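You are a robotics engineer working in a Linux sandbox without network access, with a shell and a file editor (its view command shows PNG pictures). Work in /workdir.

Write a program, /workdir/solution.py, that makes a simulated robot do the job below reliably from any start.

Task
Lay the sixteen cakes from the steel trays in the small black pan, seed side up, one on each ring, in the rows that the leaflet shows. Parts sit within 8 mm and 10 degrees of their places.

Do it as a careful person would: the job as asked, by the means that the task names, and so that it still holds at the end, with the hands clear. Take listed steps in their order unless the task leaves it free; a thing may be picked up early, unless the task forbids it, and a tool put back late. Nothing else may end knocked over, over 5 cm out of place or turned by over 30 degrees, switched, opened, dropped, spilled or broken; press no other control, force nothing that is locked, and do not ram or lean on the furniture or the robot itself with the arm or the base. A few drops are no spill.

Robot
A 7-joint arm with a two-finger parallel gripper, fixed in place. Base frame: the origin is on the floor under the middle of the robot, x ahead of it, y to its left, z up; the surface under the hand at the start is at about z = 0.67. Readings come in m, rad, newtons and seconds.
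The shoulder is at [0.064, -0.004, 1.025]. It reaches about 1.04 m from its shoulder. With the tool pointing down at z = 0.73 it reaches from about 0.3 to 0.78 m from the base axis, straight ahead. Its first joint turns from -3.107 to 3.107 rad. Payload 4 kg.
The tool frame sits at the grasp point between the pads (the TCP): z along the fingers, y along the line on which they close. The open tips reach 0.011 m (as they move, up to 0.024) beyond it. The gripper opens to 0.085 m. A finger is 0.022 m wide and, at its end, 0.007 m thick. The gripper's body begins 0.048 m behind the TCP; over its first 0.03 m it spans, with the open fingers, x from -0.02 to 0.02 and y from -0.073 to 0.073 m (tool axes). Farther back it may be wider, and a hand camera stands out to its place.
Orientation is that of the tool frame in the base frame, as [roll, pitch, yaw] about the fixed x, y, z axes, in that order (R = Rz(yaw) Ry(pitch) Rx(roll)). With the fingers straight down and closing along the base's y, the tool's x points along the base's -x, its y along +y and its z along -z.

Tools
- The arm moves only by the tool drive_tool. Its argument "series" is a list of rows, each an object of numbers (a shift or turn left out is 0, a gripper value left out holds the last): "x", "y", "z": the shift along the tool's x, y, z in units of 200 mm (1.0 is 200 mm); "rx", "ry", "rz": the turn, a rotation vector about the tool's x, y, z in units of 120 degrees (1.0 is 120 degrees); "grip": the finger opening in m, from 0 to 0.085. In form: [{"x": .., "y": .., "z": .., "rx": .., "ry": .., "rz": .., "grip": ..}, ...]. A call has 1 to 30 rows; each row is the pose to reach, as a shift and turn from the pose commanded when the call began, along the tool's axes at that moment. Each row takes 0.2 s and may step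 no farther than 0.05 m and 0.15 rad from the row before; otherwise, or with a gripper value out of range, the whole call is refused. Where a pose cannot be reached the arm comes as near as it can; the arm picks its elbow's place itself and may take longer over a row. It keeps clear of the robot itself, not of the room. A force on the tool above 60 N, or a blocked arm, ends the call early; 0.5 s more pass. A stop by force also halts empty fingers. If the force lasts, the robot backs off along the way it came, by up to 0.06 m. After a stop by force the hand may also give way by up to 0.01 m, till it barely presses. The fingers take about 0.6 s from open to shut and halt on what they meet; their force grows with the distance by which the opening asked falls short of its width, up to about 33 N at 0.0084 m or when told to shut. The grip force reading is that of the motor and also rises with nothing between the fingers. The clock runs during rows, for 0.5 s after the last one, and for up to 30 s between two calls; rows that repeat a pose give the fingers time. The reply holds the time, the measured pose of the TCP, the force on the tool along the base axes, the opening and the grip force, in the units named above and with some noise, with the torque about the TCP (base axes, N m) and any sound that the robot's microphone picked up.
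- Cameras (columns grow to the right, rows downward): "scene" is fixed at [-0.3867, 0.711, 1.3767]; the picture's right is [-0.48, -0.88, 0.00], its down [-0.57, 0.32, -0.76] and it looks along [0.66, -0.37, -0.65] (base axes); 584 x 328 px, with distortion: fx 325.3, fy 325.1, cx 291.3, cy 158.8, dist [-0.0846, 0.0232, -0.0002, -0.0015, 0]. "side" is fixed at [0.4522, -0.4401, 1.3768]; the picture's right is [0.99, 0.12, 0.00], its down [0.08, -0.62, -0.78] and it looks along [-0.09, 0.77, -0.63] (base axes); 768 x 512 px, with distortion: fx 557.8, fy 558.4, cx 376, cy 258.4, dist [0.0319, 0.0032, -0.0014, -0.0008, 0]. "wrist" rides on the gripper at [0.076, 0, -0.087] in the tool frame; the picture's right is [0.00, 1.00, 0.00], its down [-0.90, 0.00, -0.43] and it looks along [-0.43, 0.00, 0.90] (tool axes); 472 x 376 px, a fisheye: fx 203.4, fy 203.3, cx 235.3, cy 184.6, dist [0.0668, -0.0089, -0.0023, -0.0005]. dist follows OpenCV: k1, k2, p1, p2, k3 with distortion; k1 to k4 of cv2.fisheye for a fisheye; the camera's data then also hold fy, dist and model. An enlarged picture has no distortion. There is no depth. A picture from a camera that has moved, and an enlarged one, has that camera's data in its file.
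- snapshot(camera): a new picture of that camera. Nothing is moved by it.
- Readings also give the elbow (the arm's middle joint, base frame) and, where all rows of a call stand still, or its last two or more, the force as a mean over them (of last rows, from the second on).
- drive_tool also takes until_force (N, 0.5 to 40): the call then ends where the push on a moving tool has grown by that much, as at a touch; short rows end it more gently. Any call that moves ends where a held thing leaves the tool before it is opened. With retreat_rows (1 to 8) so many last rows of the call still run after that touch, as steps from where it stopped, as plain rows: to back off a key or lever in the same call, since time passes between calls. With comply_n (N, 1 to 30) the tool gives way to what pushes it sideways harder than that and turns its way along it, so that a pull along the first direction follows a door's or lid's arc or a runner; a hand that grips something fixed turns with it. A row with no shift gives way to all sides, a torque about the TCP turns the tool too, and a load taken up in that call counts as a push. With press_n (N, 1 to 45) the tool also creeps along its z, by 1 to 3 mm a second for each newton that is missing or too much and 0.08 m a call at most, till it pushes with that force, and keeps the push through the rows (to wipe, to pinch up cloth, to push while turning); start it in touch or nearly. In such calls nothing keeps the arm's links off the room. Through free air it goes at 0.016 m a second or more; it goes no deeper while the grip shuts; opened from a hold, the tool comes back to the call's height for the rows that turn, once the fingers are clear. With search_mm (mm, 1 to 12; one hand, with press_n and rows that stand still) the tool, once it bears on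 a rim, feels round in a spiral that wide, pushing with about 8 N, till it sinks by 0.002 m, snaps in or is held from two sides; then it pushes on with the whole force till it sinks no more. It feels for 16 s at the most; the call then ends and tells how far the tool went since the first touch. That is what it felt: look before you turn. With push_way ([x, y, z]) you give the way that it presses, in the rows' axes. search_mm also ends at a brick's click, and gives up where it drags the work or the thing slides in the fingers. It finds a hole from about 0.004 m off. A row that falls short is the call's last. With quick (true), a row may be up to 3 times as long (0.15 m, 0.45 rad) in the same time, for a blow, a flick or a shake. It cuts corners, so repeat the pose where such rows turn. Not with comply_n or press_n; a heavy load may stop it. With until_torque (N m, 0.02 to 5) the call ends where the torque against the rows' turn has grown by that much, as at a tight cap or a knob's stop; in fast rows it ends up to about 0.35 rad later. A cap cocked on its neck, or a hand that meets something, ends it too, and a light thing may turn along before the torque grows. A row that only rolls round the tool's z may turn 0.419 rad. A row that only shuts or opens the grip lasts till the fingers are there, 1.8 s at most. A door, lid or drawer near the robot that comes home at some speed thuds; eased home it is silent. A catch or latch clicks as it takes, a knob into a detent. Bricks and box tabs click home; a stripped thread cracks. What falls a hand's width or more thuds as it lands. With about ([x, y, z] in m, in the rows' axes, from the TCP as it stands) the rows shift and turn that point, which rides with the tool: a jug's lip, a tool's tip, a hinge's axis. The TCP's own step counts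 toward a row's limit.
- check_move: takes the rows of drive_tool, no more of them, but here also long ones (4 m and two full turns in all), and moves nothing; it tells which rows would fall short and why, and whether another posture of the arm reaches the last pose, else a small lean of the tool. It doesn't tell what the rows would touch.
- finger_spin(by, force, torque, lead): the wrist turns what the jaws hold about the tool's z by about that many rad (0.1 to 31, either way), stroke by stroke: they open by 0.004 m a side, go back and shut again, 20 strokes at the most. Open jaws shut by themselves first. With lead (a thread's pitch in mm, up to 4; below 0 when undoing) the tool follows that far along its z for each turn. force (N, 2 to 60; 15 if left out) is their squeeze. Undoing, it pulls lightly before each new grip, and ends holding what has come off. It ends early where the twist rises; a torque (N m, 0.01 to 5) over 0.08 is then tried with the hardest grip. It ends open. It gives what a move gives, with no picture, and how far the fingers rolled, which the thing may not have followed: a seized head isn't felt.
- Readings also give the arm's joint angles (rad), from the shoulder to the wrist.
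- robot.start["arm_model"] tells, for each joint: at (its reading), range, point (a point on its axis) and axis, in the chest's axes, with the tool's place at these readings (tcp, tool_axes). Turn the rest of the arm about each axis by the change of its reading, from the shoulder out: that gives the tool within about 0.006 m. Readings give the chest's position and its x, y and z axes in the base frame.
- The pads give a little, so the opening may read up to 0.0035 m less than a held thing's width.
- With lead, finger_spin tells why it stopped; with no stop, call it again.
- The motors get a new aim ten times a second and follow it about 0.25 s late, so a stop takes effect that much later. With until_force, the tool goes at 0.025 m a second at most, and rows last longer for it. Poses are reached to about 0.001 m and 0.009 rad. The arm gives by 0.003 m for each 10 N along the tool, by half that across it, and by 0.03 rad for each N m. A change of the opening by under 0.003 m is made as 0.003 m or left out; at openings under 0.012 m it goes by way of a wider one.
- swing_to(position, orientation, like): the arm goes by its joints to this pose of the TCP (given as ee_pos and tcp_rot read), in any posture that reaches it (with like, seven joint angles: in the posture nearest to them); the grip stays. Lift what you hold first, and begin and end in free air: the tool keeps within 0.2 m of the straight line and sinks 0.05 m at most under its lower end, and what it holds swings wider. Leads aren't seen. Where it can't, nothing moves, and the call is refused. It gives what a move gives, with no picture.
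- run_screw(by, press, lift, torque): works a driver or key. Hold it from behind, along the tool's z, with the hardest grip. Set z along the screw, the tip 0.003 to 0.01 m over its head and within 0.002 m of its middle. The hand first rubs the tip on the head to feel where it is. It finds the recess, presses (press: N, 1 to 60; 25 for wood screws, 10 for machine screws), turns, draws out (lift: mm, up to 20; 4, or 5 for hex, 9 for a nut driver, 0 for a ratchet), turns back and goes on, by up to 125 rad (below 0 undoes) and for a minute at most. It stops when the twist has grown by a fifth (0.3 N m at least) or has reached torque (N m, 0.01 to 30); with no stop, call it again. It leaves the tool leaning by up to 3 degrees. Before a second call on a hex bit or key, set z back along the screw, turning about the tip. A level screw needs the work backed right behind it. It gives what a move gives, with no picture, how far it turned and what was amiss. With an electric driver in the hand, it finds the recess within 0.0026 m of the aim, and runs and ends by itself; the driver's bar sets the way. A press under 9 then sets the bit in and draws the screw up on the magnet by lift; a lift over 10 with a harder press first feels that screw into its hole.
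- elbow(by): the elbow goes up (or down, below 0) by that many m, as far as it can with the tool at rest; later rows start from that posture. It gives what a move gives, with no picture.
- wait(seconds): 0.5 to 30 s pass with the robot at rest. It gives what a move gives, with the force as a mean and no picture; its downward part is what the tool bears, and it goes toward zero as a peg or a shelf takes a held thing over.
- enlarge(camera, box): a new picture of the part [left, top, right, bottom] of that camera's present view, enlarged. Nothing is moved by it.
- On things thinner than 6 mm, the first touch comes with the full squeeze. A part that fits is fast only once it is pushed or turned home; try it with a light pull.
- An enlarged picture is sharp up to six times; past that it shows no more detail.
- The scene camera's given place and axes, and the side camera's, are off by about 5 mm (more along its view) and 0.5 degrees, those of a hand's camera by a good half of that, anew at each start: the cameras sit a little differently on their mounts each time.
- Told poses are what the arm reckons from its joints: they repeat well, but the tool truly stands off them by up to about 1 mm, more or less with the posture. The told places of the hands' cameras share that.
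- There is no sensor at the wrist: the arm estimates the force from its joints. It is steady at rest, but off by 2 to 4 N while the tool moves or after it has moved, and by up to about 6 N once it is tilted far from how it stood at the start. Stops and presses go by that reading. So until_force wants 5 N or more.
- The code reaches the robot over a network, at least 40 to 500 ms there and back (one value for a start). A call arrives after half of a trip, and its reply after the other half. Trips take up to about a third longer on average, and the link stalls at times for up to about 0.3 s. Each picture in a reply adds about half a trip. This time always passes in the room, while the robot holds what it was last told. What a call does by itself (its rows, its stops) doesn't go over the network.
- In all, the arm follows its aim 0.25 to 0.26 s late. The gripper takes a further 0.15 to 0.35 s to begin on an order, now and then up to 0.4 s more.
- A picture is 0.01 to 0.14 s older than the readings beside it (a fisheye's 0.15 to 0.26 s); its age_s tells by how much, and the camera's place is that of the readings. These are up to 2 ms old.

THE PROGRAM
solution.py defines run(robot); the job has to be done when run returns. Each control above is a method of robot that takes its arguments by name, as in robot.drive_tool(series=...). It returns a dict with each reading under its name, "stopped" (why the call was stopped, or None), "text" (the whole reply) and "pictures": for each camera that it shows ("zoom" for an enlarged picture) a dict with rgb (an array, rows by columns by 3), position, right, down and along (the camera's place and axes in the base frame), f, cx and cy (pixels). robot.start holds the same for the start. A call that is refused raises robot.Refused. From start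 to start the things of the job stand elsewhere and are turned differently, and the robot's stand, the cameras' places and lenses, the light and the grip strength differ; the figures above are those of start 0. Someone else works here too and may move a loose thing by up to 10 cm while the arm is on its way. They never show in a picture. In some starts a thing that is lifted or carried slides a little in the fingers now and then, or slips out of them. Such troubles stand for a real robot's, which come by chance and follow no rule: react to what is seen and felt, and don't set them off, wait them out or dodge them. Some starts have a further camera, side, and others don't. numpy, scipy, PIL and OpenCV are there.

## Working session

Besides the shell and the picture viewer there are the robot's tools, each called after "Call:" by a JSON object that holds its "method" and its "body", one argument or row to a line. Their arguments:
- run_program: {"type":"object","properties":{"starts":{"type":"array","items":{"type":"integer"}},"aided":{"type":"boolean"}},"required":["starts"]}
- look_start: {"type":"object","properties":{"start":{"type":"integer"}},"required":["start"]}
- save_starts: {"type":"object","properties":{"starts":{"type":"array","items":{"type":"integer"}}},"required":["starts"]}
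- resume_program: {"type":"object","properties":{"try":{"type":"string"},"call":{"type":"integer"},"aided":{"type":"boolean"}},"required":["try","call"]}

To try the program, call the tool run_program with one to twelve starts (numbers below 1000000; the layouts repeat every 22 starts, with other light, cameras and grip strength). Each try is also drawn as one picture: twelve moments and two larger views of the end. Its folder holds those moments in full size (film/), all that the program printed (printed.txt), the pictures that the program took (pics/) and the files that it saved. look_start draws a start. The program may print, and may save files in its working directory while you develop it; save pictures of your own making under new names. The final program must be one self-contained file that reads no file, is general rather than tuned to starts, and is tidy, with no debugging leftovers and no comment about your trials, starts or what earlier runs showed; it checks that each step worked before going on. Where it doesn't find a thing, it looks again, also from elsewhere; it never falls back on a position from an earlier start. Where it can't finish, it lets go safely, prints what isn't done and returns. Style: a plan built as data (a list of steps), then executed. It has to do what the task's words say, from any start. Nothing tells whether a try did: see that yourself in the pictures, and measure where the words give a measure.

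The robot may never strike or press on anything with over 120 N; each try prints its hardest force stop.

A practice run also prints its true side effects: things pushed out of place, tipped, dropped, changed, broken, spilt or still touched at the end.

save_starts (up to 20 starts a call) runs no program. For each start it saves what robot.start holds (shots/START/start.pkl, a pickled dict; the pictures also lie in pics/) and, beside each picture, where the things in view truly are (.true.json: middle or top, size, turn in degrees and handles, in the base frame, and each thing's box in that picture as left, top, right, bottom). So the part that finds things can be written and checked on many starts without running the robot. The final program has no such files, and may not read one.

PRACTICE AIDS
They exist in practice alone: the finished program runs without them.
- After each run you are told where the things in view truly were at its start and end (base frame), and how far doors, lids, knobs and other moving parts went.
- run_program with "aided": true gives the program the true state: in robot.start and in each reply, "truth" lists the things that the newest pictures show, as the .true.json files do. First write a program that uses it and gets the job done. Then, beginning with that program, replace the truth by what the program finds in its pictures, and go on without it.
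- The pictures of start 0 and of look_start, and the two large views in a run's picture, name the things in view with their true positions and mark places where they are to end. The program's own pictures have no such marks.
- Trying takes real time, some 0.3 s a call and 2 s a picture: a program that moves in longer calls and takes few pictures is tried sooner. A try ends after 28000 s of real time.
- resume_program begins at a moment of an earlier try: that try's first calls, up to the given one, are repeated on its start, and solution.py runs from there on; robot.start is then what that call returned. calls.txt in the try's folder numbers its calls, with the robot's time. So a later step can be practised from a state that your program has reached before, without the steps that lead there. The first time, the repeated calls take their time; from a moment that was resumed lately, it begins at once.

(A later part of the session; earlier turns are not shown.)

```bash
cd /workdir && cat solution.py | sed -n 1,560p
```

```text
"""Lay sixteen sesame cakes on the rings of the black pan, seed side up, as the leaflet shows.

The hand camera finds the pan, the trays, the leaflet and the cakes. From what is seen a plan is
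built as a list of steps and then executed. Each step checks its own result; when one fails, the
robot looks round and plans again. Lengths are in m, angles in rad, places in the base frame.
"""
import copy
from collections import namedtuple
from contextlib import suppress
from dataclasses import dataclass, field, replace
from functools import lru_cache
from itertools import combinations, product

import cv2
import numpy as np
from scipy import ndimage
from scipy.optimize import least_squares
from scipy.spatial.transform import Rotation

UP = np.array([0.0, 0.0, 1.0])
DEG = np.pi / 180

# The things of the job.
COUNTER_Z = 0.670
FLOOR_Z = COUNTER_Z + 0.0035                # inside the pan and the trays
PAPER_Z = FLOOR_Z + 0.0005
CAKE_RADIUS, CAKE_HALF, CAKE_ROUNDING = 0.0265, 0.0095, 0.0075
RING_RADIUS = 0.0292
RING_GRID = np.array([((1.5 - row) * 0.066, (1.5 - column) * 0.084)
                      for row in range(4) for column in range(4)])      # far row first
CAKES = len(RING_GRID)
PAPER_HALF = np.array([0.136, 0.176])
Wall = namedtuple("Wall", "floor_half flare width top")
PAN_WALL = Wall(np.array([0.139, 0.179]), 0.010, 0.020, COUNTER_Z + 0.033)
TRAY_WALL = Wall(np.array([0.148, 0.0925]), 0.004, 0.011, COUNTER_Z + 0.018)
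DISH_CORNER = 0.012
LEAFLET_HALF_WIDTH, LEAFLET_LENGTH, LEAFLET_LEAN = 0.21, 0.297, 30 * DEG
PICTURE_SCALE, PICTURE_MIDDLE = 0.655, (0.1445, 0.06)       # of the pan as the leaflet shows it

# The arm, and its finger openings. A cake is held with 1 to 3 N, well under what dents it.
SHOULDER = np.array([0.06, 0.0, 1.025])
UPPER_ARM, FOREARM, HAND_LENGTH = 0.4208, 0.3143, 0.3095
PAD_HALF = 0.011
CAMERA_PLACE = np.array([0.076, 0.0, -0.087])
CAMERA_SIGHT = np.array([-0.225, 0.0, 0.974])       # the middle of what the fingers leave in view
GRIP_WIDE, GRIP_OPEN, GRIP_NARROW = 0.085, 0.066, 0.059
GRIP_HOLDS = (0.0495, 0.0491, 0.0499, 0.0493, 0.0497)

MOST_ROUNDS, MOST_FRUITLESS_ROUNDS = 40, 6


class Trouble(Exception):
    """A step did not work; the text tells what was seen or felt."""


class LostTouch(Trouble):
    """A move was stopped because the fingers no longer felt their load."""


class NoWay(Exception):
    """A step can't be begun as things lie; nothing has moved."""


# ---------------------------------------------------------------- geometry

def unit(v):
    return v / np.maximum(np.linalg.norm(v, axis=-1, keepdims=True), 1e-9)


def dot(a, b):
    return np.sum(a * b, -1, keepdims=True)


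def apart(a, b):
    return np.linalg.norm(a - b, axis=-1)


def angle_between(a, b):
    return np.arccos(np.clip(np.sum(a * b, -1), -1, 1))


def wrap(angle):
    return (angle + np.pi) % (2 * np.pi) - np.pi


def level(heading):
    """The horizontal unit vector(s) at a heading."""
    return np.stack([np.cos(heading), np.sin(heading), np.zeros_like(heading, float)], -1)


def turn(rotvec):
    return Rotation.from_rotvec(rotvec).as_matrix()


def lean(axis):
    """The rotation vector that takes the vertical to this axis by the shortest way."""
    return unit(np.cross(UP, axis)) * angle_between(UP, axis)[..., None]


def tool_rotation(heading, tilt=0.0):
    """Fingers down, camera toward the heading; a positive tilt points the fingers that way."""
    return turn(heading * UP) @ turn([0, -tilt, 0]) @ np.diag([1.0, -1.0, -1.0])


def at_height(xy, z):
    xy = np.asarray(xy)[..., :2]
    return np.concatenate([xy, np.full(xy.shape[:-1] + (1,), z)], -1)


def tip_reach(opening):
    """How far the fingertips stand beyond the TCP; they swing on their links."""
    return np.sqrt(0.05715 ** 2 - (opening / 2 - 0.005) ** 2) - 0.0318


def hand_parts(opening):
    """The hand as convex parts, each an array of corners in the tool frame."""
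    def part(*slices):
        return np.array([(x, y, z) for xs, ys, z in slices for x in xs for y in ys])

    tip, half = tip_reach(opening), opening / 2
    pad, link, body = (-PAD_HALF, PAD_HALF), (-0.014, 0.014), (-0.02, 0.02)
    finger = [
        part((pad, (half, half + 0.007), tip), (pad, (half, half + 0.014), tip - 0.038)),
        part((link, (half, half + 0.018), tip - 0.038), (link, (half, half + 0.032), tip - 0.05),
             (body, (0.03, half + 0.032), -0.08)),
        part((body, (half, half + 0.016), tip - 0.04), (body, (0.003, 0.025), -0.078))]
    return finger + [corners * (1, -1, 1) for corners in finger] + [
        part((body, (-0.04, 0.04), -0.06), ((-0.038, 0.038), (-0.04, 0.04), -0.095)),
        part(((-0.038, 0.038), (-0.04, 0.04), -0.095), ((-0.045, 0.045), (-0.045, 0.045), -0.3)),
        part(((-0.054, -0.03), (-0.016, 0.016), -0.08), ((-0.054, -0.03), (-0.016, 0.016), -0.12)),
        part(((0.088,), (-0.014, 0.014), -0.081), ((0.064,), (-0.014, 0.014), -0.092),
             ((0.075, 0.099), (-0.014, 0.014), -0.104)),
        part(((0.04, 0.081), (-0.047, 0.047), -0.135), ((0.04, 0.075), (-0.047, 0.047), -0.165))]


def wire_points(corners, count):
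    """Points along all the lines between the corners."""
    share = np.linspace(0, 1, count)[:, None]
    return np.concatenate([a + (b - a) * share for a, b in combinations(corners, 2)])


@dataclass
class Frame:
    """Where the pan, a tray or the leaflet stands. Its x axis, at yaw, points away from us."""
    centre: np.ndarray
    yaw: float

    def to_world(self, xy, z=FLOOR_Z):
        return at_height(np.asarray(xy) @ turn(self.yaw * UP)[:2, :2].T + self.centre, z)

    def to_local(self, points):
        return (points[..., :2] - self.centre) @ turn(self.yaw * UP)[:2, :2]


def cake_extent(cosine):
    """How far a cake reaches from its middle in a direction with this cosine to its axis."""
    return ((CAKE_RADIUS - CAKE_ROUNDING) * np.sqrt(np.maximum(1 - cosine ** 2, 0))
            + (CAKE_HALF - CAKE_ROUNDING) * np.abs(cosine) + CAKE_ROUNDING)


@dataclass(eq=False)
class Cake:
    """face is what the side toward the axis shows: red, black, golden, plain, or None if unseen."""
    centre: np.ndarray
    axis: np.ndarray
    face: str = None

    @property
    def flat(self):
        return self.axis[2] > 0.999 and self.centre[2] < FLOOR_Z + CAKE_HALF + 0.004

    def distance(self, points):
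        """From its surface to the points; below zero inside."""
        along = np.abs((points - self.centre) @ self.axis)
        across = np.sqrt(np.maximum(apart(points, self.centre) ** 2 - along ** 2, 0))
        return np.hypot(np.maximum(across - CAKE_RADIUS + CAKE_ROUNDING, 0),
                        np.maximum(along - CAKE_HALF + CAKE_ROUNDING, 0)) - CAKE_ROUNDING


def leaflet_shape(places):
    """Places on the card (up from its lower edge, left of its middle) as x, y and height."""
    up, left = np.moveaxis(np.asarray(places), -1, 0)
    return np.stack([up * np.sin(LEAFLET_LEAN), left, COUNTER_Z + up * np.cos(LEAFLET_LEAN)], -1)


def stood_at(poses, points):
    """Points (x, y, height) of a thing, for each of its poses (x, y, yaw) on the counter."""
    x, y, yaw = np.asarray(poses).T[..., None]
    cos, sin = np.cos(yaw), np.sin(yaw)
    return np.stack(np.broadcast_arrays(x + cos * points[:, 0] - sin * points[:, 1],
                                        y + sin * points[:, 0] + cos * points[:, 1],
                                        points[:, 2]), -1)


# ---------------------------------------------------------------- pictures

class View:
    """A picture with its camera.

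    mount corrects the camera's told place and axes; cast is how yellow grey things look in it.
    """

    def __init__(self, picture, mount=np.zeros(6), cast=None):
        self.picture = picture
        self.told_axes = np.array([picture[k] for k in ("right", "down", "along")], float).T
        self.origin, self.axes = self.placed(mount)
        self.focal = np.array([picture["f"], picture.get("fy", picture["f"])], float)
        self.middle = np.array([picture["cx"], picture["cy"]], float) - 0.5
        self.model = picture.get("model")
        rgb = np.asarray(picture["rgb"], np.float32)
        red, green, blue = np.moveaxis(np.log(cv2.GaussianBlur(rgb, (0, 0), 0.6) + 6), 2, 0)
        self.light = (red + green + blue) / 3
        self.yellow = (red + green) / 2 - blue
        self.red = red - green
        self.valid = np.ones(rgb.shape[:2], np.float32)
        if self.model == "fisheye":
            rows, columns = np.indices(self.valid.shape)
            radius = np.hypot(columns - self.middle[0], rows - self.middle[1])
            self.valid[radius > 0.48 * rgb.shape[1]] = 0
        bright = self.light >= np.median(self.light)
        self.cast = float(np.median(self.yellow[bright])) if cast is None else cast
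        not_orange = np.clip((0.5 - self.red) / 0.2, 0, 1)
        self.yellow = (self.yellow - self.cast) * not_orange

    def placed(self, mount):
        origin = np.asarray(self.picture["position"], float) + self.told_axes @ mount[:3]
        return origin, self.told_axes @ turn(mount[3:])

    def project(self, points):
        x, y, z = np.moveaxis((points - self.origin) @ self.axes, -1, 0)
        if self.model == "fisheye":
            radius = np.maximum(np.hypot(x, y), 1e-9)
            angle = np.minimum(np.arctan2(radius, z), 1.5)
            scale = angle * np.polyval([*self.picture["dist"][::-1], 1], angle ** 2) / radius
            a, b = x * scale, y * scale
        else:
            a, b = x / np.maximum(z, 1e-3), y / np.maximum(z, 1e-3)
            if self.model is not None:
                k1, k2, p1, p2, k3 = self.picture["dist"]
                r2 = np.minimum(a * a + b * b, 2.0)
                gain = np.polyval([k3, k2, k1, 1], r2)
                a, b = (a * gain + 2 * p1 * a * b + p2 * (r2 + 2 * a * a),
                        b * gain + 2 * p2 * a * b + p1 * (r2 + 2 * b * b))
        return np.stack([a, b], -1) * self.focal + self.middle

    def sample(self, points, *layers):
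        """The layers' values where these points show, then whether they show at all."""
        pixels = np.clip(self.project(points), -9, 9999).astype(np.float32)
        grid = pixels.reshape(-1, pixels.shape[-2], 2)
        values = [np.concatenate([cv2.remap(layer, grid[k:k + 30000], None, cv2.INTER_LINEAR)
                                  for k in range(0, len(grid), 30000)]).reshape(pixels.shape[:-1])
                  for layer in (*layers, self.valid)]
        return (*values[:-1], values[-1] > 0.99)

    def hide(self, points, margin):
        """Leave out the part of the picture that a convex thing covers."""
        hull = cv2.convexHull(np.clip(self.project(points), -5000, 5000).round().astype(np.int32))
        cv2.fillConvexPoly(self.valid, hull, 0)
        cv2.polylines(self.valid, [hull], True, 0, 2 * margin + 1)

    def hide_hand(self, position, rotation, opening):
        for corners in hand_parts(opening)[:7]:
            self.hide(position + wire_points(corners, 5) @ rotation.T, round(self.focal[0] / 70))

    def without(self, cakes):
        """A copy in which these cakes are left out."""
        view = copy.copy(self)
        view.valid = self.valid.copy()
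        for cake in cakes:
            if unit(cake.centre - self.origin) @ self.axes[:, 2] > 0.3:
                view.hide(outline(self, cake.centre[None], cake.axis[None])[0][0], 1)
        return view

    def share_seen(self, centre, axis=UP):
        """How much of the outline of a cake there would show."""
        return self.sample(outline(self, centre[None], axis[None])[0])[0].mean()

    def footprint(self):
        """The middle of what the picture shows of the counter, and about how far that reaches."""
        half = np.array(self.valid.shape[::-1]) / 2
        ray = self.axes @ np.append((half - self.middle) / self.focal, 1)
        middle = self.origin + ray * (FLOOR_Z - self.origin[2]) / ray[2]
        return middle, min(half[0] * self.pixel_size(middle), 0.32)

    def pixel_size(self, point):
        return np.linalg.norm(point - self.origin) / self.focal[0]


def plane_grid(centre, reach, step, z):
    """Level points round a centre, indexed [along x, along y]."""
    span = np.arange(-reach, reach + step / 2, step)
    return at_height(np.stack(np.meshgrid(span, span, indexing="ij"), -1) + centre[:2], z)


def band_mean(values, seen, inner, outer, step):
    """Round each grid point: the mean of what is seen between two radii, and the share seen."""
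    span = np.arange(-np.ceil(outer / step), np.ceil(outer / step) + 1) * step
    radius = np.hypot(*np.meshgrid(span, span))
    kernel = np.clip(np.minimum(radius - inner, outer - radius) / step + 0.5, 0, 1)
    kernel = (kernel / kernel.sum()).astype(np.float32)
    total, share = (cv2.filter2D(layer.astype(np.float32), -1, kernel,
                                 borderType=cv2.BORDER_CONSTANT) for layer in (values * seen, seen))
    return total / np.maximum(share, 0.3), share


def disc(size):
    return cv2.getStructuringElement(cv2.MORPH_ELLIPSE, (size, size))


def ring_map(view, grid, step):
    """How much each grid point looks like the middle of a printed ring (0 to 1)."""
    light, seen = view.sample(grid, view.light)
    line = np.minimum(cv2.morphologyEx(light, cv2.MORPH_BLACKHAT, disc(5)) / 0.12, 1)
    seen = cv2.erode(seen.astype(np.uint8), disc(5))
    on_ring = band_mean(line, seen, RING_RADIUS - 0.002, RING_RADIUS + 0.002, step)[0]
    within = band_mean(line, seen, -1, RING_RADIUS - 0.006, step)[0]
    return np.clip(2 * (on_ring - 1.5 * within), 0, 1)


def cake_map(view, grid, step):
    """How much each grid point looks like the middle of a yellow, cake-sized blob (0 to 1)."""
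    yellow, seen = view.sample(grid, view.yellow)
    yellow = np.clip(yellow, 0.08, 0.33)
    within, share = band_mean(yellow, seen, -1, CAKE_RADIUS - 0.002, step)
    around = band_mean(yellow, seen, CAKE_RADIUS + 0.002, CAKE_RADIUS + 0.012, step)[0]
    return np.clip((within - np.maximum(around, 0.08)) / 0.2, 0, 1) * (share > 0.5)


def search(score, spread, tries, rounds=6):
    """Maximise score(parameter rows, scale) by ever finer random steps from zero."""
    random = np.random.default_rng(0)
    best = np.zeros((1, len(spread)))
    for scale in np.geomspace(1, 0.04, rounds):
        steps = random.normal(size=(tries, len(spread))) * spread * scale
        trials = np.vstack([best, best[np.arange(tries) % len(best)] + steps])
        scores = score(trials, scale)
        best = trials[np.argsort(-scores)[:max(1, tries // 25)]]
    return best[0], scores.max()


# ---------------------------------------------------------------- seeing the cakes

def outline(view, centres, axes):
    """Points on the outlines that cakes in these poses show, and the outward directions there."""
    centres, axes = centres[:, None], axes[:, None]
    distance = np.linalg.norm(centres - view.origin, axis=-1, keepdims=True)
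    sight = (centres - view.origin) / distance
    across = unit(np.cross(axes + 1e-5, sight))
    angle = (np.arange(40)[:, None] + 0.5) * np.pi / 20
    flatness = 0.25 + 0.75 * np.abs(dot(axes, sight))
    outward = sideways = unit(np.cos(angle) * flatness * across
                              + np.sin(angle) * np.cross(sight, across))
    for _ in range(2):
        sine = np.minimum(cake_extent(dot(outward, axes)) / distance, 0.9)
        outward = sideways * np.sqrt(1 - sine ** 2) - sight * sine
    cosine = dot(outward, axes)
    points = (centres + (CAKE_RADIUS - CAKE_ROUNDING) * unit(outward - cosine * axes)
              + (CAKE_HALF - CAKE_ROUNDING) * np.clip(cosine / 0.1, -1, 1) * axes
              + CAKE_ROUNDING * outward)
    return points, outward


def outline_match(views, centres, axes, slack=0.0):
    """How well the pictures bear out cakes in these poses (0 to 1), edges within slack counting."""
    total, weight = 0.0, 0.0
    for view in views:
        points, outward = outline(view, centres, axes)
        offset = outward * max(slack, 0.001, 1.1 * view.pixel_size(centres.mean(0)))
        (inner, outer, deep), light, seen = view.sample(
            np.stack([points - offset, points + offset, points - offset - 0.0035 * outward]),
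            view.yellow, view.light)
        edge = np.tanh((inner - outer) / 0.25 + np.abs(light[0] - light[1]) / 0.6)
        seen = seen.all(0)
        total = total + (edge * np.clip(np.minimum(inner, deep) / 0.15, 0, 1) * seen).mean(1)
        weight = weight + seen.mean(1)
    return (total + 0.03) / (weight + 0.15)


def rough_match(views, centres, axes):
    """The outline match for any number of poses that may be a few millimetres off."""
    return np.concatenate([outline_match(views, centres[k:k + 4000], axes[k:k + 4000], 0.003)
                           for k in range(0, len(centres), 4000)] + [[]])


def fit_pose(views, pose_of, spread, tries=100, reluctance=0.0):
    """The best of the cake poses pose_of(parameters): its centre, its axis and its match."""
    def score(trials, scale):
        slack = min(0.004, 0.6 * spread[0] * scale)
        return (outline_match(views, *pose_of(trials), slack)
                - reluctance * np.linalg.norm(trials / spread, axis=1))

    best, match = search(score, np.array(spread), tries)
    centres, axes = pose_of(best[None])
    return centres[0], axes[0], match


def fit_resting(views, near, axis=UP, spread=0.005):
    """Fit a cake that keeps its height and its slant, but may have slid or swivelled."""
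    def pose_of(p):
        return near + at_height(p, 0), Rotation.from_rotvec(p[:, 2:] * UP).apply(axis)

    return fit_pose(views, pose_of, [spread, spread, 0.08], tries=200)


def fit_free(views, near, axis, freedom=1.0):
    """Fit a cake in any pose near this one."""
    sideways = turn(lean(axis))[:, :2].T

    def pose_of(p):
        centres, axes = near + p[:, :3], unit(axis + p[:, 3:] @ sideways)
        centres[:, 2] = np.maximum(centres[:, 2], COUNTER_Z + cake_extent(axes[:, 2]))
        return centres, axes

    return fit_pose(views, pose_of, freedom * np.array([0.004, 0.004, 0.004, 0.2, 0.2]), 300)


def fit_held(view, cake, rotation, opening):
    """Fit a cake that may have slid or pivoted between the fingers, which squeeze it narrower."""
    def pose_of(p):
        return (cake.centre + p[:, :2] @ rotation[:, [0, 2]].T,
                Rotation.from_rotvec(p[:, 2:] * rotation[:, 1]).apply(cake.axis))

    squeezed = copy.copy(view)
    squeezed.axes = view.axes * (opening / (2 * CAKE_RADIUS), 1, 1)
    centre, axis, match = fit_pose([squeezed], pose_of, [0.004, 0.004, 0.15], 400, reluctance=0.04)
    return Cake(centre, axis), match


def likely_places(view, centre, reach, axis=UP):
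    """Where the view shows something like the outline of a cake that rests with this axis."""
    grid = plane_grid(centre, reach, 0.004, FLOOR_Z + cake_extent(axis[2]))
    yellow, seen = view.sample(grid, view.yellow)
    tried = seen & (ndimage.maximum_filter(ndimage.median_filter(yellow, 3), 11) > 0.1)
    match = np.zeros(tried.shape)
    match[tried] = rough_match([view], grid[tried], np.tile(axis, (tried.sum(), 1)))
    return grid[(match > 0.27) & (match == ndimage.maximum_filter(match, 11))]


def resting_cakes(views, axes):
    """Cakes that may rest with one of these axes, and their matches; the best first, none twice."""
    fits = []
    for overview, axis in product(views, axes):
        for place in likely_places(overview, *overview.footprint(), axis):
            view = min(views, key=lambda v: v.pixel_size(place) + (v.share_seen(place, axis) < 0.8))
            fits.append(fit_resting([view], place, axis))
    cakes = {}
    for centre, axis, match in sorted(fits, key=lambda fit: -fit[2]):
        if match > 0.2 and all(apart(centre, cake.centre) > 0.025 for cake in cakes):
            cakes[Cake(centre, axis)] = match
    return cakes


def possible_poses(views, place):
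    """Coarse cake poses of every slant round a place, where the views all show cake."""
    grid = np.concatenate([plane_grid(place, 0.044, 0.004, z).reshape(-1, 3)
                           for z in np.arange(COUNTER_Z + CAKE_HALF, COUNTER_Z + 0.048, 0.0035)])
    for view in views:
        smooth = cv2.GaussianBlur(np.minimum(np.maximum(view.yellow, view.red - 0.2), 0.3), (0, 0),
                                  0.004 / view.pixel_size(place))
        if len(grid):
            yellow, seen = view.sample(grid[None], smooth)
            grid = grid[(yellow[0] > 0.1) | ~seen[0]]
    slants = np.array([UP] + [np.cos(s * DEG) * UP + np.sin(s * DEG) * level(h * DEG)
                              for s in (22, 45, 68, 90)
                              for h in range(0, 180 if s == 90 else 360, 45 if s == 22 else 20)])
    centres, axes = np.repeat(grid, len(slants), 0), np.tile(slants, (len(grid), 1))
    lowest = centres[:, 2] - cake_extent(axes[:, 2])
    borne = lowest < np.where(axes[:, 2] > 0.9, PAN_WALL.top, FLOOR_Z + 0.004)
    return tuple(part[borne & (lowest > COUNTER_Z - 0.002)] for part in (centres, axes))


def cakes_near(views, place, known):
    """All further cakes that views from several sides show round a place, however they lie."""
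    centres, axes = possible_poses(views, place)
    found = []
    while True:
        free = ~overlaps(centres, axes, known + found)
        centres, axes = centres[free], axes[free]
        rest = [view.without(known + found) for view in views]
        match = rough_match(rest, centres, axes)
        order = np.argsort(-match - 0.1 * (axes[:, 2] > 0.99))[:np.sum(match > 0.22)]
        best_of_each_slant = order[np.sort(np.unique(axes[order], axis=0, return_index=True)[1])]
        fits = [settled(rest, centres[k], axes[k]) for k in best_of_each_slant[:10]]
        fits = [(cake, best) for cake, best in fits if best > (0.48 if cake.flat else 0.54)
                and not overlaps(cake.centre[None], cake.axis[None], known + found)[0]]
        if not fits:
            return found
        found.append(max(fits, key=lambda fit: fit[1])[0])


def overlaps(centres, axes, cakes):
    """Whether cakes in these poses would reach deep into any of the given cakes."""
    result = np.zeros(len(centres), bool)
    for cake in cakes:
        near = np.flatnonzero(apart(centres, cake.centre) < 2 * CAKE_RADIUS)
        toward = cake.centre - centres[near]
        toward = unit(toward - dot(toward, axes[near]) * axes[near])
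        for radius in (0, 0.01, CAKE_RADIUS - CAKE_ROUNDING):
            result[near] |= cake.distance(centres[near] + radius * toward) < 0.002
    return result


def settled(views, centre, axis):
    """The cake fitted from this pose, and its match. Plain resting poses are the likelier ones."""
    for freedom in (1.0, 0.6):
        centre, axis, match = fit_free(views, centre, axis, freedom)
    fits = [(Cake(centre, axis * (1 if axis[2] >= 0 else -1)), match - 0.04)]
    other = (UP, 3 * CAKE_HALF) if abs(axis[2]) > 0.7 else (unit(at_height(axis, 0)), CAKE_RADIUS)
    for rest, height in ((UP, CAKE_HALF), other):
        place, way, match = fit_resting(views, at_height(centre, FLOOR_Z + height), rest, 0.004)
        fits.append((Cake(place, way), match))
    return max(fits, key=lambda fit: fit[1])


def face_marks(view, centre, axis):
    """Measures of the face on the side of this axis, or None where it doesn't show well."""
    pixel = view.pixel_size(centre)
    if pixel > 0.0009 or unit(view.origin - centre) @ axis < 0.45:
        return None
    face = plane_grid(np.zeros(2), 0.02, 0.00025, CAKE_HALF)
    *layers, seen = view.sample(centre + face @ turn(lean(axis)).T,
                                view.light, view.yellow, view.red)
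    middle = np.linalg.norm(face[..., :2], axis=-1) < 0.016
    if seen[middle].mean() < 0.98:
        return None
    light, yellow, red = (cv2.GaussianBlur(layer, (0, 0), 2) for layer in layers)
    shade, tint = ((layer - cv2.GaussianBlur(layer, (0, 0), 7))[middle]
                   for layer in (light, yellow))
    stamp = np.mean(red[middle] > np.percentile(red[middle], 25) + 0.3)
    return stamp, np.median(np.abs(shade)), np.median(np.abs(tint))


def read_face(view, centre, axis):
    """What a face shows: a red stamp, dark speckles, orange speckles or none."""
    marks = face_marks(view, centre, axis)
    if marks is None:
        return None
    stamp, shade, tint = marks
    if stamp > 0.1:
        return "red"
    if shade > 0.025 and shade > 2.6 * tint:
        return "black"
    return "golden" if tint > 0.011 else "plain"


def read_best_face(views, cake):
    """What the cake's face shows in the view that has it most squarely and sharply."""
    def sharpness(view):
        return unit(view.origin - cake.centre) @ cake.axis / view.pixel_size(cake.centre)

    faces = (read_face(view, cake.centre, cake.axis)
             for view in sorted(views, key=sharpness, reverse=True))
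    return next(filter(None, faces), None)


# ---------------------------------------------------------------- seeing pan, trays and leaflet

def seek_pan(views, centre, reach):
    """Where sixteen rings or cakes best form the pan's grid, and how well (0 to 1)."""
    step, pad = 0.0025, 70
```

```bash
cd /workdir && cat solution.py | sed -n 561,1080p
```

```text
    grid = plane_grid(centre, reach + 0.2, step, PAPER_Z)
    likeness = np.max([np.maximum(ring_map(view, grid, step),
                                  0.6 * cake_map(view, grid + CAKE_HALF * UP, step))
                       for view in views], 0).astype(np.float32)
    size, padded = len(grid), np.pad(cv2.GaussianBlur(likeness, (0, 0), 0.7), pad)
    best = (0.0, Frame(centre[:2], 0.0))
    for yaw in np.arange(0, 180, 1.5) * DEG:
        shifts = np.round(Frame(0, yaw).to_world(RING_GRID)[:, :2] / step).astype(int) + pad
        score = sum(padded[i:i + size, j:j + size] for i, j in shifts) / len(shifts)
        if score.max() > best[0]:
            middle = grid[np.unravel_index(score.argmax(), score.shape)]
            away = level(yaw) @ middle > 0
            best = (score.max(), Frame(middle[:2], yaw if away else yaw - np.pi))
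    return best[1], best[0]


def ring_marks(view, pan, reach):
    """Points on the printed lines, sought within reach of their places, and their rings."""
    spokes = level(np.arange(0, 360, 10) * DEG)
    step = 0.0004
    radii = RING_RADIUS + np.arange(-reach - 0.003, reach + 0.0031, step)
    points = pan.to_world(RING_GRID, PAPER_Z)[:, None, None] + spokes[:, None] * radii[:, None]
    light, seen = view.sample(points, view.light)
    light = ndimage.gaussian_filter1d(light, 1.0, axis=2)
    depth = np.minimum(light[..., :-14], light[..., 14:]) - light[..., 7:-7]
    ring, spoke = np.nonzero(seen.all(2) & (depth.max(2) > 0.08))
    k = depth.argmax(2)[ring, spoke] + 7
    k += np.argmin([light[ring, spoke, k + j] for j in range(-2, 3)], 0) - 2
    before, lowest, after = (light[ring, spoke, k + j] for j in (-1, 0, 1))
    shift = np.clip((before - after) / np.maximum(2 * (before + after - 2 * lowest), 1e-6), -1, 1)
    return points[ring, spoke, k] + spokes[spoke] * (shift * step)[:, None], ring


def paper_marks(view, pan, reach):
    """For each side of the paper that shows: the axis across it, and points on its edge."""
    sides = []
    for axis, sign in product((0, 1), (1, -1)):
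        if sign * pan.to_local(view.origin)[axis] > PAPER_HALF[axis] + 0.05:
            continue
        across = sign * (PAPER_HALF[axis] + np.arange(-reach, reach, 0.0002))
        along = np.linspace(-0.9, 0.9, 60) * PAPER_HALF[1 - axis]
        local = np.stack(np.meshgrid(across, along)[::1 - 2 * axis], -1)
        points = pan.to_world(local, PAPER_Z)
        light, seen = view.sample(points, view.light)
        slope = ndimage.gaussian_filter1d(np.exp(light), 4, axis=1, order=1)
        rows = np.flatnonzero(seen.all(1) & (unit(view.origin - points[:, 0])[:, 2] > 0.55))
        if len(rows) >= 6:
            sides.append((axis, points[rows, slope.argmin(1)[rows]]))
    return sides


def fit_pan(views, pan):
    """The pan's pose, refined on its rings and the paper's edges; None if they aren't there."""
    for reach in (0.006, 0.004):
        rings = [ring_marks(view, pan, reach - 0.002) for view in views]
        sides = [side for view in views for side in paper_marks(view, pan, reach)]

        def misses(x):
            frame = Frame(x[:2], x[2])
            return ([apart(frame.to_local(points), RING_GRID[k]) - RING_RADIUS
                     for points, k in rings],
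                    [np.abs(frame.to_local(points)[:, axis]) - PAPER_HALF[axis]
                     for axis, points in sides])

        start = np.append(pan.centre, pan.yaw)
        x = least_squares(lambda x: np.concatenate(sum(misses(x), [(x - start) * (1, 1, 0.2)])),
                          start, loss="cauchy", f_scale=reach / 5).x
        pan = Frame(x[:2], x[2])
    on_rings, on_sides = (np.abs(np.concatenate(part + [[]])) < 0.002 for part in misses(x))
    enough = on_rings.sum() + on_sides.sum() >= 40
    return pan if enough and on_sides.sum() >= 0.75 * len(on_sides) else None


def fit_mount(views, pan):
    """How the hand camera truly sits on its mount, from the rings seen from several sides."""
    def misses(x):
        rings = Frame(x[6:8], x[8]).to_world(RING_GRID, PAPER_Z + x[9])
        for view, (points, ring) in zip(views, marks):
            origin, axes = view.placed(x[:6])
            rays = (points - view.origin) @ view.axes @ axes.T
            points = origin + rays * (PAPER_Z + x[9] - origin[2]) / rays[:, 2:]
            yield apart(points, rings[ring]) - RING_RADIUS

    def weighted(x, slack):
        return np.concatenate([200 * slack * np.arctan(miss / slack) for miss in misses(x)]
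                              + [x[:3] / 0.003, x[3:6] / (0.3 * DEG), x[9:] / 0.0005])

    x = np.concatenate([np.zeros(6), pan.centre, [pan.yaw, 0]])
    marks = [ring_marks(view, seek_pan([view], pan.centre, 0.02)[0], 0.005) for view in views]
    for slack in (0.01, 0.001):
        x = least_squares(weighted, x, x_scale=0.001, args=[slack]).x
        for view in views:
            view.origin, view.axes = view.placed(x[:6])
        marks = [ring_marks(view, Frame(x[6:8], x[8]), 0.003) for view in views]
    return x[:6] if all(np.sum(np.abs(miss) < 0.001) > 200 for miss in misses(x)) else None


def rectangle(half):
    """Points along the sides of a rectangle: the two across x, then the two across y."""
    along = np.linspace(-0.85, 0.85, 14)
    return np.array([np.roll([(sign, t) for t in along], axis, 1) * half
                     for axis, sign in product((0, 1), (1, -1))])


def seek_tray(view, pan, side):
    """The tray on the pan's left (side 1) or right (-1) by the lines of its rim, or None."""
    step, reach = 0.002, 0.36
    middle = np.array([0.03, side * 0.37])
    local = plane_grid(middle, reach, step, 0)[..., :2]
    grid = pan.to_world(local, TRAY_WALL.top - 0.004)
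    light, seen = view.sample(grid, view.light)
    seen &= (np.abs(local) > PAN_WALL.floor_half + PAN_WALL.width).any(-1)
    seen = cv2.erode(seen.astype(np.uint8), disc(5))
    slopes = (ndimage.gaussian_filter(light, (0.5, 1.5), order=(1, 0)),
              ndimage.gaussian_filter(light, (1.5, 0.5), order=(0, 1)))
    lines = [ndimage.gaussian_filter(seen * np.tanh(np.abs(slope) / 0.06), 1.5) for slope in slopes]

    def score(poses):
        total = 0
        for k, rim in enumerate(rectangle(TRAY_WALL.floor_half + TRAY_WALL.width / 2)):
            cells = (stood_at(poses, at_height(rim, 0))[..., :2] + reach) / step
            total += np.sqrt(ndimage.map_coordinates(lines[k // 2], cells.T, order=1).mean(0)) / 4
        return total

    span = np.arange(-0.14, 0.141, 0.007)
    poses = np.array(list(product(span, span, np.arange(-27, 28, 3) * DEG)))
    rough = poses[score(poses).argmax()]
    change, best = search(lambda p, _: score(rough + p), np.array([0.004, 0.004, 0.03]), 100)
    x, y, yaw = rough + change
    return Frame(pan.to_world(middle + (x, y))[:2], pan.yaw + yaw) if best > 0.66 else None


def fit_tray(views, tray):
    """The tray's pose, refined: its wall shows as a band of sharp lines between smooth surfaces."""
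    rim = TRAY_WALL.top - 0.001
    sharp = [(0, FLOOR_Z), (0.002, (FLOOR_Z + rim) / 2), (0.004, rim), (0.0065, rim), (0.009, rim)]
    smooth = [(-0.007, FLOOR_Z), (-0.004, FLOOR_Z), (0.013, rim), (0.016, rim)]
    lines = [at_height(rectangle(TRAY_WALL.floor_half + out), z) for out, z in sharp + smooth]
    points = np.reshape(lines, (-1, 3))
    weights = np.repeat([1] * len(sharp) + [-1] * len(smooth), len(points) // len(lines))
    edges = [np.tanh(ndimage.gaussian_gradient_magnitude(view.light, 1) / 0.04) for view in views]
    start = np.append(tray.centre, tray.yaw)

    def score(changes, _):
        edge, seen = np.moveaxis([view.sample(stood_at(start + changes, points), layer)
                                  for view, layer in zip(views, edges)], 1, 0)
        return ((edge - 0.5) * seen).sum(0) / np.maximum(seen.sum(0), 1) @ weights

    x, y, yaw = start + search(score, np.array([0.005, 0.005, 0.015]), 800)[0]
    return Frame(np.array([x, y]), yaw)


def read_rows(view, pan):
    """Where the leaflet stands and the kind of cake in each row of its picture, or None."""
    discs = PICTURE_MIDDLE + PICTURE_SCALE * RING_GRID
    circle = level(np.arange(8) * np.pi / 4)[:, :2]
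    gaps = np.array(list(product((-0.02, 0, 0.02), (-0.0275, 0.0275))))

    def look(poses, offsets, layer):
        points = stood_at(poses, leaflet_shape(discs[:, None] + offsets).reshape(-1, 3))
        return view.sample(points, layer)[0].reshape(len(poses), len(discs), -1).mean(2)

    yellow = np.clip(view.yellow, 0, 0.35)

    def score(poses):
        return (look(poses, 0.0165 * circle, yellow) - look(poses, gaps, yellow)).mean(1)

    places = np.array(list(product(np.arange(0.16, 0.4, 0.008), np.arange(-0.18, 0.18, 0.009))))
    tried = [np.c_[pan.to_world(places)[:, :2], np.full(len(places), pan.yaw + yaw * DEG)]
             for yaw in range(-24, 25, 4)]
    rough = np.concatenate(tried)[np.concatenate([score(poses) for poses in tried]).argmax()]
    change, best = search(lambda p, _: score(rough + p), np.array([0.005, 0.005, 0.04]), 150)
    pose = (rough + change)[None]
    redder, lighter = ((look(pose, 0.005 * circle, layer) - look(pose, 0.0165 * circle, layer))[0]
                       for layer in (view.red, view.light))
    kinds = np.select([redder > 0.2, lighter < -0.3], ["red", "black"], "golden").reshape(4, 4)
    if best < 0.1 or (kinds != kinds[:, :1]).any():
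        return None
    return Frame(pose[0, :2], pose[0, 2]), kinds[:, 0].tolist()


# ---------------------------------------------------------------- where the hand can go

Pose = namedtuple("Pose", "position rotation")
Grip = namedtuple("Grip", "tilt shift")     # of the fingers, against the cake's axis and middle
SLANTED_GRIPS = [Grip(tilt * DEG, 0) for tilt in (-35, 48, 52)]
GRIPS = ([Grip(tilt * DEG, 0) for tilt in (0, 10, -10, 20, -20, 35)]
         + [Grip(0, 0.007), Grip(0, -0.007)] + SLANTED_GRIPS)
PINCHES = [Grip(tilt * DEG, side * shift) for shift in (0.007, 0.013, 0.016, 0.019)
           for tilt in (0, 20, 35, 48) for side in (1, -1)]


class Hold(namedtuple("Hold", "cost centre axis rotation offset opening")):
    """The hand on a cake. offset is the cake's middle in the tool frame."""

    @property
    def pose(self):
        return Pose(self.centre - self.rotation @ self.offset, self.rotation)


def azimuth(points):
    return np.arctan2(points[..., 1] - SHOULDER[1], points[..., 0] - SHOULDER[0])


def posture(positions, rotations):
    """For each tool pose: the joint angles with the elbow up, and the leeway left to the arm."""
    fingers = rotations[:, :, 2]
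    wrist = positions - HAND_LENGTH * fingers
    span, swing, reach = apart(wrist, SHOULDER), azimuth(wrist), unit(wrist - SHOULDER)
    bend = np.arccos(np.clip((span ** 2 - UPPER_ARM ** 2 - FOREARM ** 2)
                             / (2 * UPPER_ARM * FOREARM), -1, 1))
    rise = np.arctan2(FOREARM * np.sin(bend), UPPER_ARM + FOREARM * np.cos(bend))
    droop = np.arccos(reach[:, 2]) - rise
    forearm = Rotation.from_euler("ZY", np.c_[swing, droop + bend])
    hand = forearm.inv() * Rotation.from_matrix(rotations * (-1, -1, 1))
    roll, pitch, spin = hand.as_euler("ZYZ").T
    least_pitch = angle_between(reach, fingers) - (bend - rise)     # a straight wrist winds up
    leeway = np.min([10 * (0.724 - span), 5 * (span - 0.29), least_pitch - 0.2, 1.95 - pitch,
                     2.95 - np.abs(spin), 2.95 - np.abs(swing)], 0)
    return np.c_[swing, droop, 0 * swing, bend, -roll, pitch, -spin], leeway


def strain(positions, rotations):
    """How awkward each tool pose is for the arm; infinite where it is out of reach."""
    joints, leeway = posture(positions, rotations)
    return np.where(leeway < 0, np.inf,
                    2 * np.maximum(1 - leeway / 0.4, 0) ** 2 + 0.15 * joints[:, 6] ** 2)


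@lru_cache(maxsize=None)
def hand_points(opening):
    """Points all over the hand, and where its pads pass as they close on a cake."""
    parts = hand_parts(opening) + hand_parts(2 * CAKE_RADIUS + 0.002)[0:6:3]
    points = np.concatenate([wire_points(part, 4 + int(np.ptp(part[:, 2]) / 0.012))
                             for part in parts])
    cells = np.round(points / np.where(points[:, 2:] > -0.01, 0.002, 0.012))
    return points[np.unique(cells, axis=0, return_index=True)[1]]


@dataclass
class Kitchen:
    """What is known of the counter. A cake in the hand isn't among the cakes."""
    pan: Frame = None
    leaflet: Frame = None
    rows: list = None
    trays: dict = field(default_factory=dict)
    cakes: list = field(default_factory=list)

    @property
    def rings(self):
        """Where the cakes' middles are to end."""
        return self.pan.to_world(RING_GRID, FLOOR_Z + CAKE_HALF)

    @property
    def dishes(self):
        return [(self.pan, PAN_WALL)] + [(tray, TRAY_WALL) for tray in self.trays.values()]

    @property
    def ceiling(self):
        """The height at which the hand passes over all rims and cakes."""
        tops = [cake.centre[2] + cake_extent(cake.axis[2]) for cake in self.cakes]
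        return max(tops + [PAN_WALL.top]) + 0.018

    def without(self, cake):
        return replace(self, cakes=[other for other in self.cakes if other is not cake])

    def in_place(self, cake):
        misses = apart(self.rings, cake.centre)
        return cake.flat and misses.min() < 0.0045 and cake.face == self.rows[misses.argmin() // 4]

    def unfilled_rings(self):
        filled = [apart(self.rings, cake.centre).argmin()
                  for cake in self.cakes if self.in_place(cake)]
        return [ring for ring in range(CAKES) if ring not in filled]

    def in_pan(self, cake):
        return (np.abs(self.pan.to_local(cake.centre)) < PAN_WALL.floor_half).all()

    def distance(self, points):
        """From the points to the nearest cake or wall of a dish."""
        gaps = [cake.distance(points) for cake in self.cakes]
        for dish, wall in self.dishes:
            past = np.abs(dish.to_local(points)) - wall.floor_half + DISH_CORNER
            out = (np.linalg.norm(np.maximum(past, 0), axis=-1) + np.minimum(past.max(-1), 0)
                   - DISH_CORNER)
            inner = wall.flare * np.minimum((points[..., 2] - FLOOR_Z) / (wall.top - FLOOR_Z), 1)
            gaps.append(np.max([inner - out, out - wall.width, points[..., 2] - wall.top], 0))
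        return np.min(gaps, 0)

    def leaflet_distance(self, points):
        """From the points to the card and its stand."""
        if self.leaflet is None:
            return np.ones(points.shape[:-1])
        x, y = np.moveaxis(self.leaflet.to_local(points), -1, 0)
        z = points[..., 2] - COUNTER_Z
        cos, sin = np.cos(LEAFLET_LEAN), np.sin(LEAFLET_LEAN)
        return np.max([z * sin - x * cos, np.abs(y) - LEAFLET_HALF_WIDTH,
                       z - LEAFLET_LENGTH * cos], 0)

    def beyond_dishes(self, points):
        """How far the points reach into the low space beside the dishes, where things may stand."""
        outs = [(np.abs(dish.to_local(points)) - wall.floor_half).max(-1) - wall.width
                for dish, wall in self.dishes]
        return np.minimum(np.min(outs, 0) - 0.02, COUNTER_Z + 0.125 - points[..., 2])

    def crowding(self, positions, rotations, opening):
        """How hemmed in the hand is in each pose; infinite where it would touch something."""
        hand = hand_points(opening)
        points = positions[:, None] + hand @ rotations.transpose(0, 2, 1)
        tips, height = hand[:, 2] > -0.02, points[..., 2] - FLOOR_Z
        gap = np.minimum(self.leaflet_distance(points) - 0.012,
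                         np.where(tips, np.sign(height), height - 0.008))
        low = points[..., 2] < self.ceiling
        gap[low] = np.minimum(gap[low], self.distance(points[low]))
        gap = np.min(gap - 0.003 * ~tips, 1)
        return np.where(gap < 0.0005, np.inf, 6 * np.maximum(1 - gap / 0.011, 0) ** 2
                        + 60 * np.maximum(self.beyond_dishes(points).max(1), 0))

    def free_spots(self, height):
        """Places on the trays with room for a cake."""
        local = list(product(np.linspace(-0.102, 0.102, 7), (-0.04, 0, 0.04)))
        spots = np.concatenate([tray.to_world(local, FLOOR_Z + CAKE_HALF)
                                for tray in self.trays.values()])
        return at_height(spots[self.distance(spots) > CAKE_RADIUS + 0.005], FLOOR_Z + height)

    def lift_needed(self, positions, rotations, opening, load):
        """How far each pose has to rise to clear everything; load is a cake in the tool frame."""
        upward = rotations[:, 2]
        lowest = (hand_points(opening) @ upward.T).min(0)
        if load:
            lowest = np.minimum(lowest, upward @ load.centre - cake_extent(upward @ load.axis))
        return np.maximum(self.ceiling - positions[:, 2] - lowest, 0)

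    def above(self, pose, opening, load=None):
        lift = self.lift_needed(pose.position[None], pose.rotation[None], opening, load)
        return Pose(pose.position + lift * UP, pose.rotation)


def grip_offset(grip):
    """The cake's middle in the tool frame: on the pads, with the tips just clear of the floor."""
    sin, cos = abs(np.sin(grip.tilt)) + 1e-9, np.cos(grip.tilt)
    under = CAKE_HALF - 0.002
    depth = max(0.0053, (under - PAD_HALF * sin) / cos)
    aside = np.sign(grip.tilt) * ((under - depth * cos) / sin - PAD_HALF)
    return np.array([grip.shift + aside, 0, tip_reach(0.052) - depth])


def holds(kitchen, centres, axes, grip):
    """For each of these cake poses, the best way for the hand to have this grip on it."""
    offset = grip_offset(grip)
    upright = np.array([tool_rotation(heading * DEG, grip.tilt) for heading in range(0, 360, 10)])
    first = np.where(axes[:, 2] > 0.999, kitchen.pan.yaw, np.arctan2(axes[:, 1], axes[:, 0]))
    rotations = (turn(lean(axes)) @ turn(first[:, None] * UP))[:, None] @ upright
    positions = centres[:, None] - rotations @ offset
    skew = np.abs(rotations[..., 2, 1])
    costs = np.where((skew < 0.1 + 0.45 * axes[:, 2:]) & (rotations[..., 2, 2] < -0.5),
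                     4 * skew, np.inf)
    if np.isfinite(costs).any():
        costs[np.isfinite(costs)] += strain(positions[np.isfinite(costs)],
                                            rotations[np.isfinite(costs)])
    result = []
    for k, cost in enumerate(costs):
        options = [Hold(np.inf, centres[k], axes[k], None, offset, None)]
        ways = np.flatnonzero(np.isfinite(cost))
        for opening, extra in ((GRIP_OPEN, 0), (GRIP_NARROW, 2.5)):
            if len(ways) and cost.min() + extra < options[-1].cost:
                total = cost[ways] + extra + kitchen.crowding(positions[k, ways],
                                                              rotations[k, ways], opening)
                options.append(Hold(total.min(), centres[k], axes[k],
                                    rotations[k, ways[total.argmin()]], offset, opening))
        result.append(min(options, key=lambda hold: hold.cost))
    return result


def plan_move(kitchen, centre, axis, goals, grips):
    """The holds at both ends for bringing a cake's axis to the best of the goals, or None.

    goals are three arrays: centres, axes and costs.
    """
    least, move = np.inf, None
    for grip in grips:
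        pick = holds(kitchen, centre[None], axis[None], grip)[0]
        cost = pick.cost + 2 * abs(grip.tilt) + 500 * abs(grip.shift)
        hopeful = cost + goals[2] < least
        if hopeful.any():
            centres, axes, extras = (part[hopeful] for part in goals)
            for place, extra in zip(holds(kitchen, centres, axes, grip), extras):
                if cost + place.cost + extra < least:
                    least, move = cost + place.cost + extra, (pick, place)
    return move


def plan_slide(kitchen, cake):
    """A hold on a hemmed-in cake's free side, and the shift that gives it more room; or None."""
    shifts = 0.025 * level(np.arange(0, 360, 15) * DEG)
    gains = kitchen.distance(cake.centre + shifts) - max(kitchen.distance(cake.centre), CAKE_RADIUS)
    shift = shifts[gains.argmax()]
    least, slide = np.inf, None
    for grip in PINCHES if gains.max() > 0.005 else []:
        hold = holds(kitchen, cake.centre[None], cake.axis[None], grip)[0]
        cost = hold.cost + 2 * abs(grip.tilt) + 250 * abs(grip.shift)
        if cost < least and np.isfinite(kitchen.crowding(
                hold.pose.position[None] + shift, hold.rotation[None], GRIP_NARROW)[0]):
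            least, slide = cost, (hold, shift)
    return slide


def ring_goals(kitchen, ring):
    centres = kitchen.rings[ring:ring + 1]
    return centres, UP[None], np.where(kitchen.distance(centres) > CAKE_RADIUS + 0.001, 0, np.inf)


def flat_goals(kitchen, near):
    centres = kitchen.free_spots(CAKE_HALF)
    return centres, np.tile(UP, (len(centres), 1)), 4 * apart(centres, near)


def edge_goals(kitchen, near):
    """Ways to stand a cake on a tray so that it can be taken again and laid on its other face."""
    spots, ways = kitchen.free_spots(CAKE_RADIUS), level(np.arange(0, 360, 20) * DEG)
    centres, axes = np.repeat(spots, len(ways), 0), np.tile(ways, (len(spots), 1))
    again = [[hold.cost for hold in holds(kitchen, centres, -axes, grip)] for grip in SLANTED_GRIPS]
    return centres, axes, np.min(again, 0) + 6 * apart(centres, near)


def viewpoint(kitchen, target, distance, heading, tilt):
    """A pose from which the camera sees the target, as near to this heading and tilt as may be."""
    options = np.array(list(product(np.arange(-180, 180, 15), np.arange(-30, 51, 5)))) * DEG
    rotations = np.array([tool_rotation(heading + swivel, slant) for swivel, slant in options])
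    positions = target - rotations @ (CAMERA_PLACE + distance * CAMERA_SIGHT)
    askew = angle_between(rotations @ CAMERA_SIGHT, tool_rotation(heading, tilt) @ CAMERA_SIGHT)
    cost = (8 * askew + 1.5 * np.abs(options[:, 0]) + strain(positions, rotations)
            + kitchen.crowding(positions, rotations, GRIP_WIDE))
    if not np.isfinite(cost.min()):
        raise Trouble("the camera can't get to where it should look")
    return kitchen.above(Pose(positions[cost.argmin()], rotations[cost.argmin()]), GRIP_WIDE)


def route(kitchen, start, end, opening, load):
    """Closely spaced poses over the rims and cakes, round the leaflet and within easy reach."""
    def attitude(pose):
        leaning = lean(-pose.rotation[:, 2])
        x, y, _ = turn(-leaning) @ pose.rotation[:, 0]
        heading = np.arctan2(y, x)
        return turn(-heading * UP) @ leaning, wrap(heading - azimuth(pose.position))

    (lean_0, swivel_0), (lean_1, swivel_1) = attitude(start), attitude(end)
    share = np.linspace(0, 1, 41)[:, None]
    early, late = 1 - (1 - share) ** 3, share ** 3
    best = (-0.15, None)
    for inward, (unleaning, leaning), swivelling in product(
            (0, 0.05, -0.05, 0.11, 0.18, -0.12),
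            ((share, share), (early, late), (early, early), (late, late)), (share, early, late)):
        positions = start.position + share * (end.position - start.position)
        positions -= inward * np.sin(np.pi * share) * level(azimuth(positions))
        headings = azimuth(positions)[:, None] + swivel_0 + swivelling * (swivel_1 - swivel_0)
        leans = (1 - unleaning) * lean_0 + leaning * lean_1
        rotations = turn(headings * UP) @ turn(leans) * (1, -1, -1)
        positions[:, 2] += kitchen.lift_needed(positions, rotations, opening, load)
        points = positions[:, None] + hand_points(opening) @ rotations.transpose(0, 2, 1)
        spare = [posture(positions, rotations)[1],
                 20 * (kitchen.leaflet_distance(points).min(1) - 0.025)]
        worst = min(np.min(values) - min(values[0], values[-1], 0) for values in spare)
        if worst > best[0]:
            best = (worst, list(map(Pose, positions, rotations)))
        if worst >= -0.01:
            break
    if best[1] is None:
        raise Trouble("no free way for the hand")
    return best[1]


# ---------------------------------------------------------------- moving the arm

def step_between(a, b):
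    """The shift and the turn from one pose to another, along the first one's axes."""
    return ((b.position - a.position) @ a.rotation,
            Rotation.from_matrix(a.rotation.T @ b.rotation).as_rotvec())


def between(a, b, share):
    shift, twist = step_between(a, b)
    return Pose(a.position + share * a.rotation @ shift, a.rotation @ turn(share * twist))


class Arm:
    """Drives the tool and makes sure that it arrives. pose is measured, aim is commanded."""

    def __init__(self, robot):
        self.robot = robot
        self.opening, self.holds = GRIP_WIDE, GRIP_HOLDS
        self.note(robot.start)

    def note(self, reply):
        self.reading = reply
        self.pose = self.aim = Pose(np.array(reply["ee_pos"], float),
                                    Rotation.from_euler("xyz", reply["tcp_rot"]).as_matrix())

    @property
    def closed(self):
        return self.opening < 2 * CAKE_RADIUS

    @property
    def feels_cake(self):
        return self.closed and self.reading["grasp_force"] > 0.45

    @property
    def wound_up(self):
        joints = self.reading["joint angles"]
        return abs(joints[2]) > 1.5 or abs(joints[4]) > 2.5 or joints[5] < 0 or abs(joints[6]) > 3

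    def ask(self, control, **arguments):
        try:
            return getattr(self.robot, control)(**arguments)
        except self.robot.Refused as refusal:
            raise Trouble(f"{control} was refused: {refusal}") from refusal

    def command(self, control, **arguments):
        self.note(self.ask(control, **arguments))
        stop = self.reading["stopped"]
```

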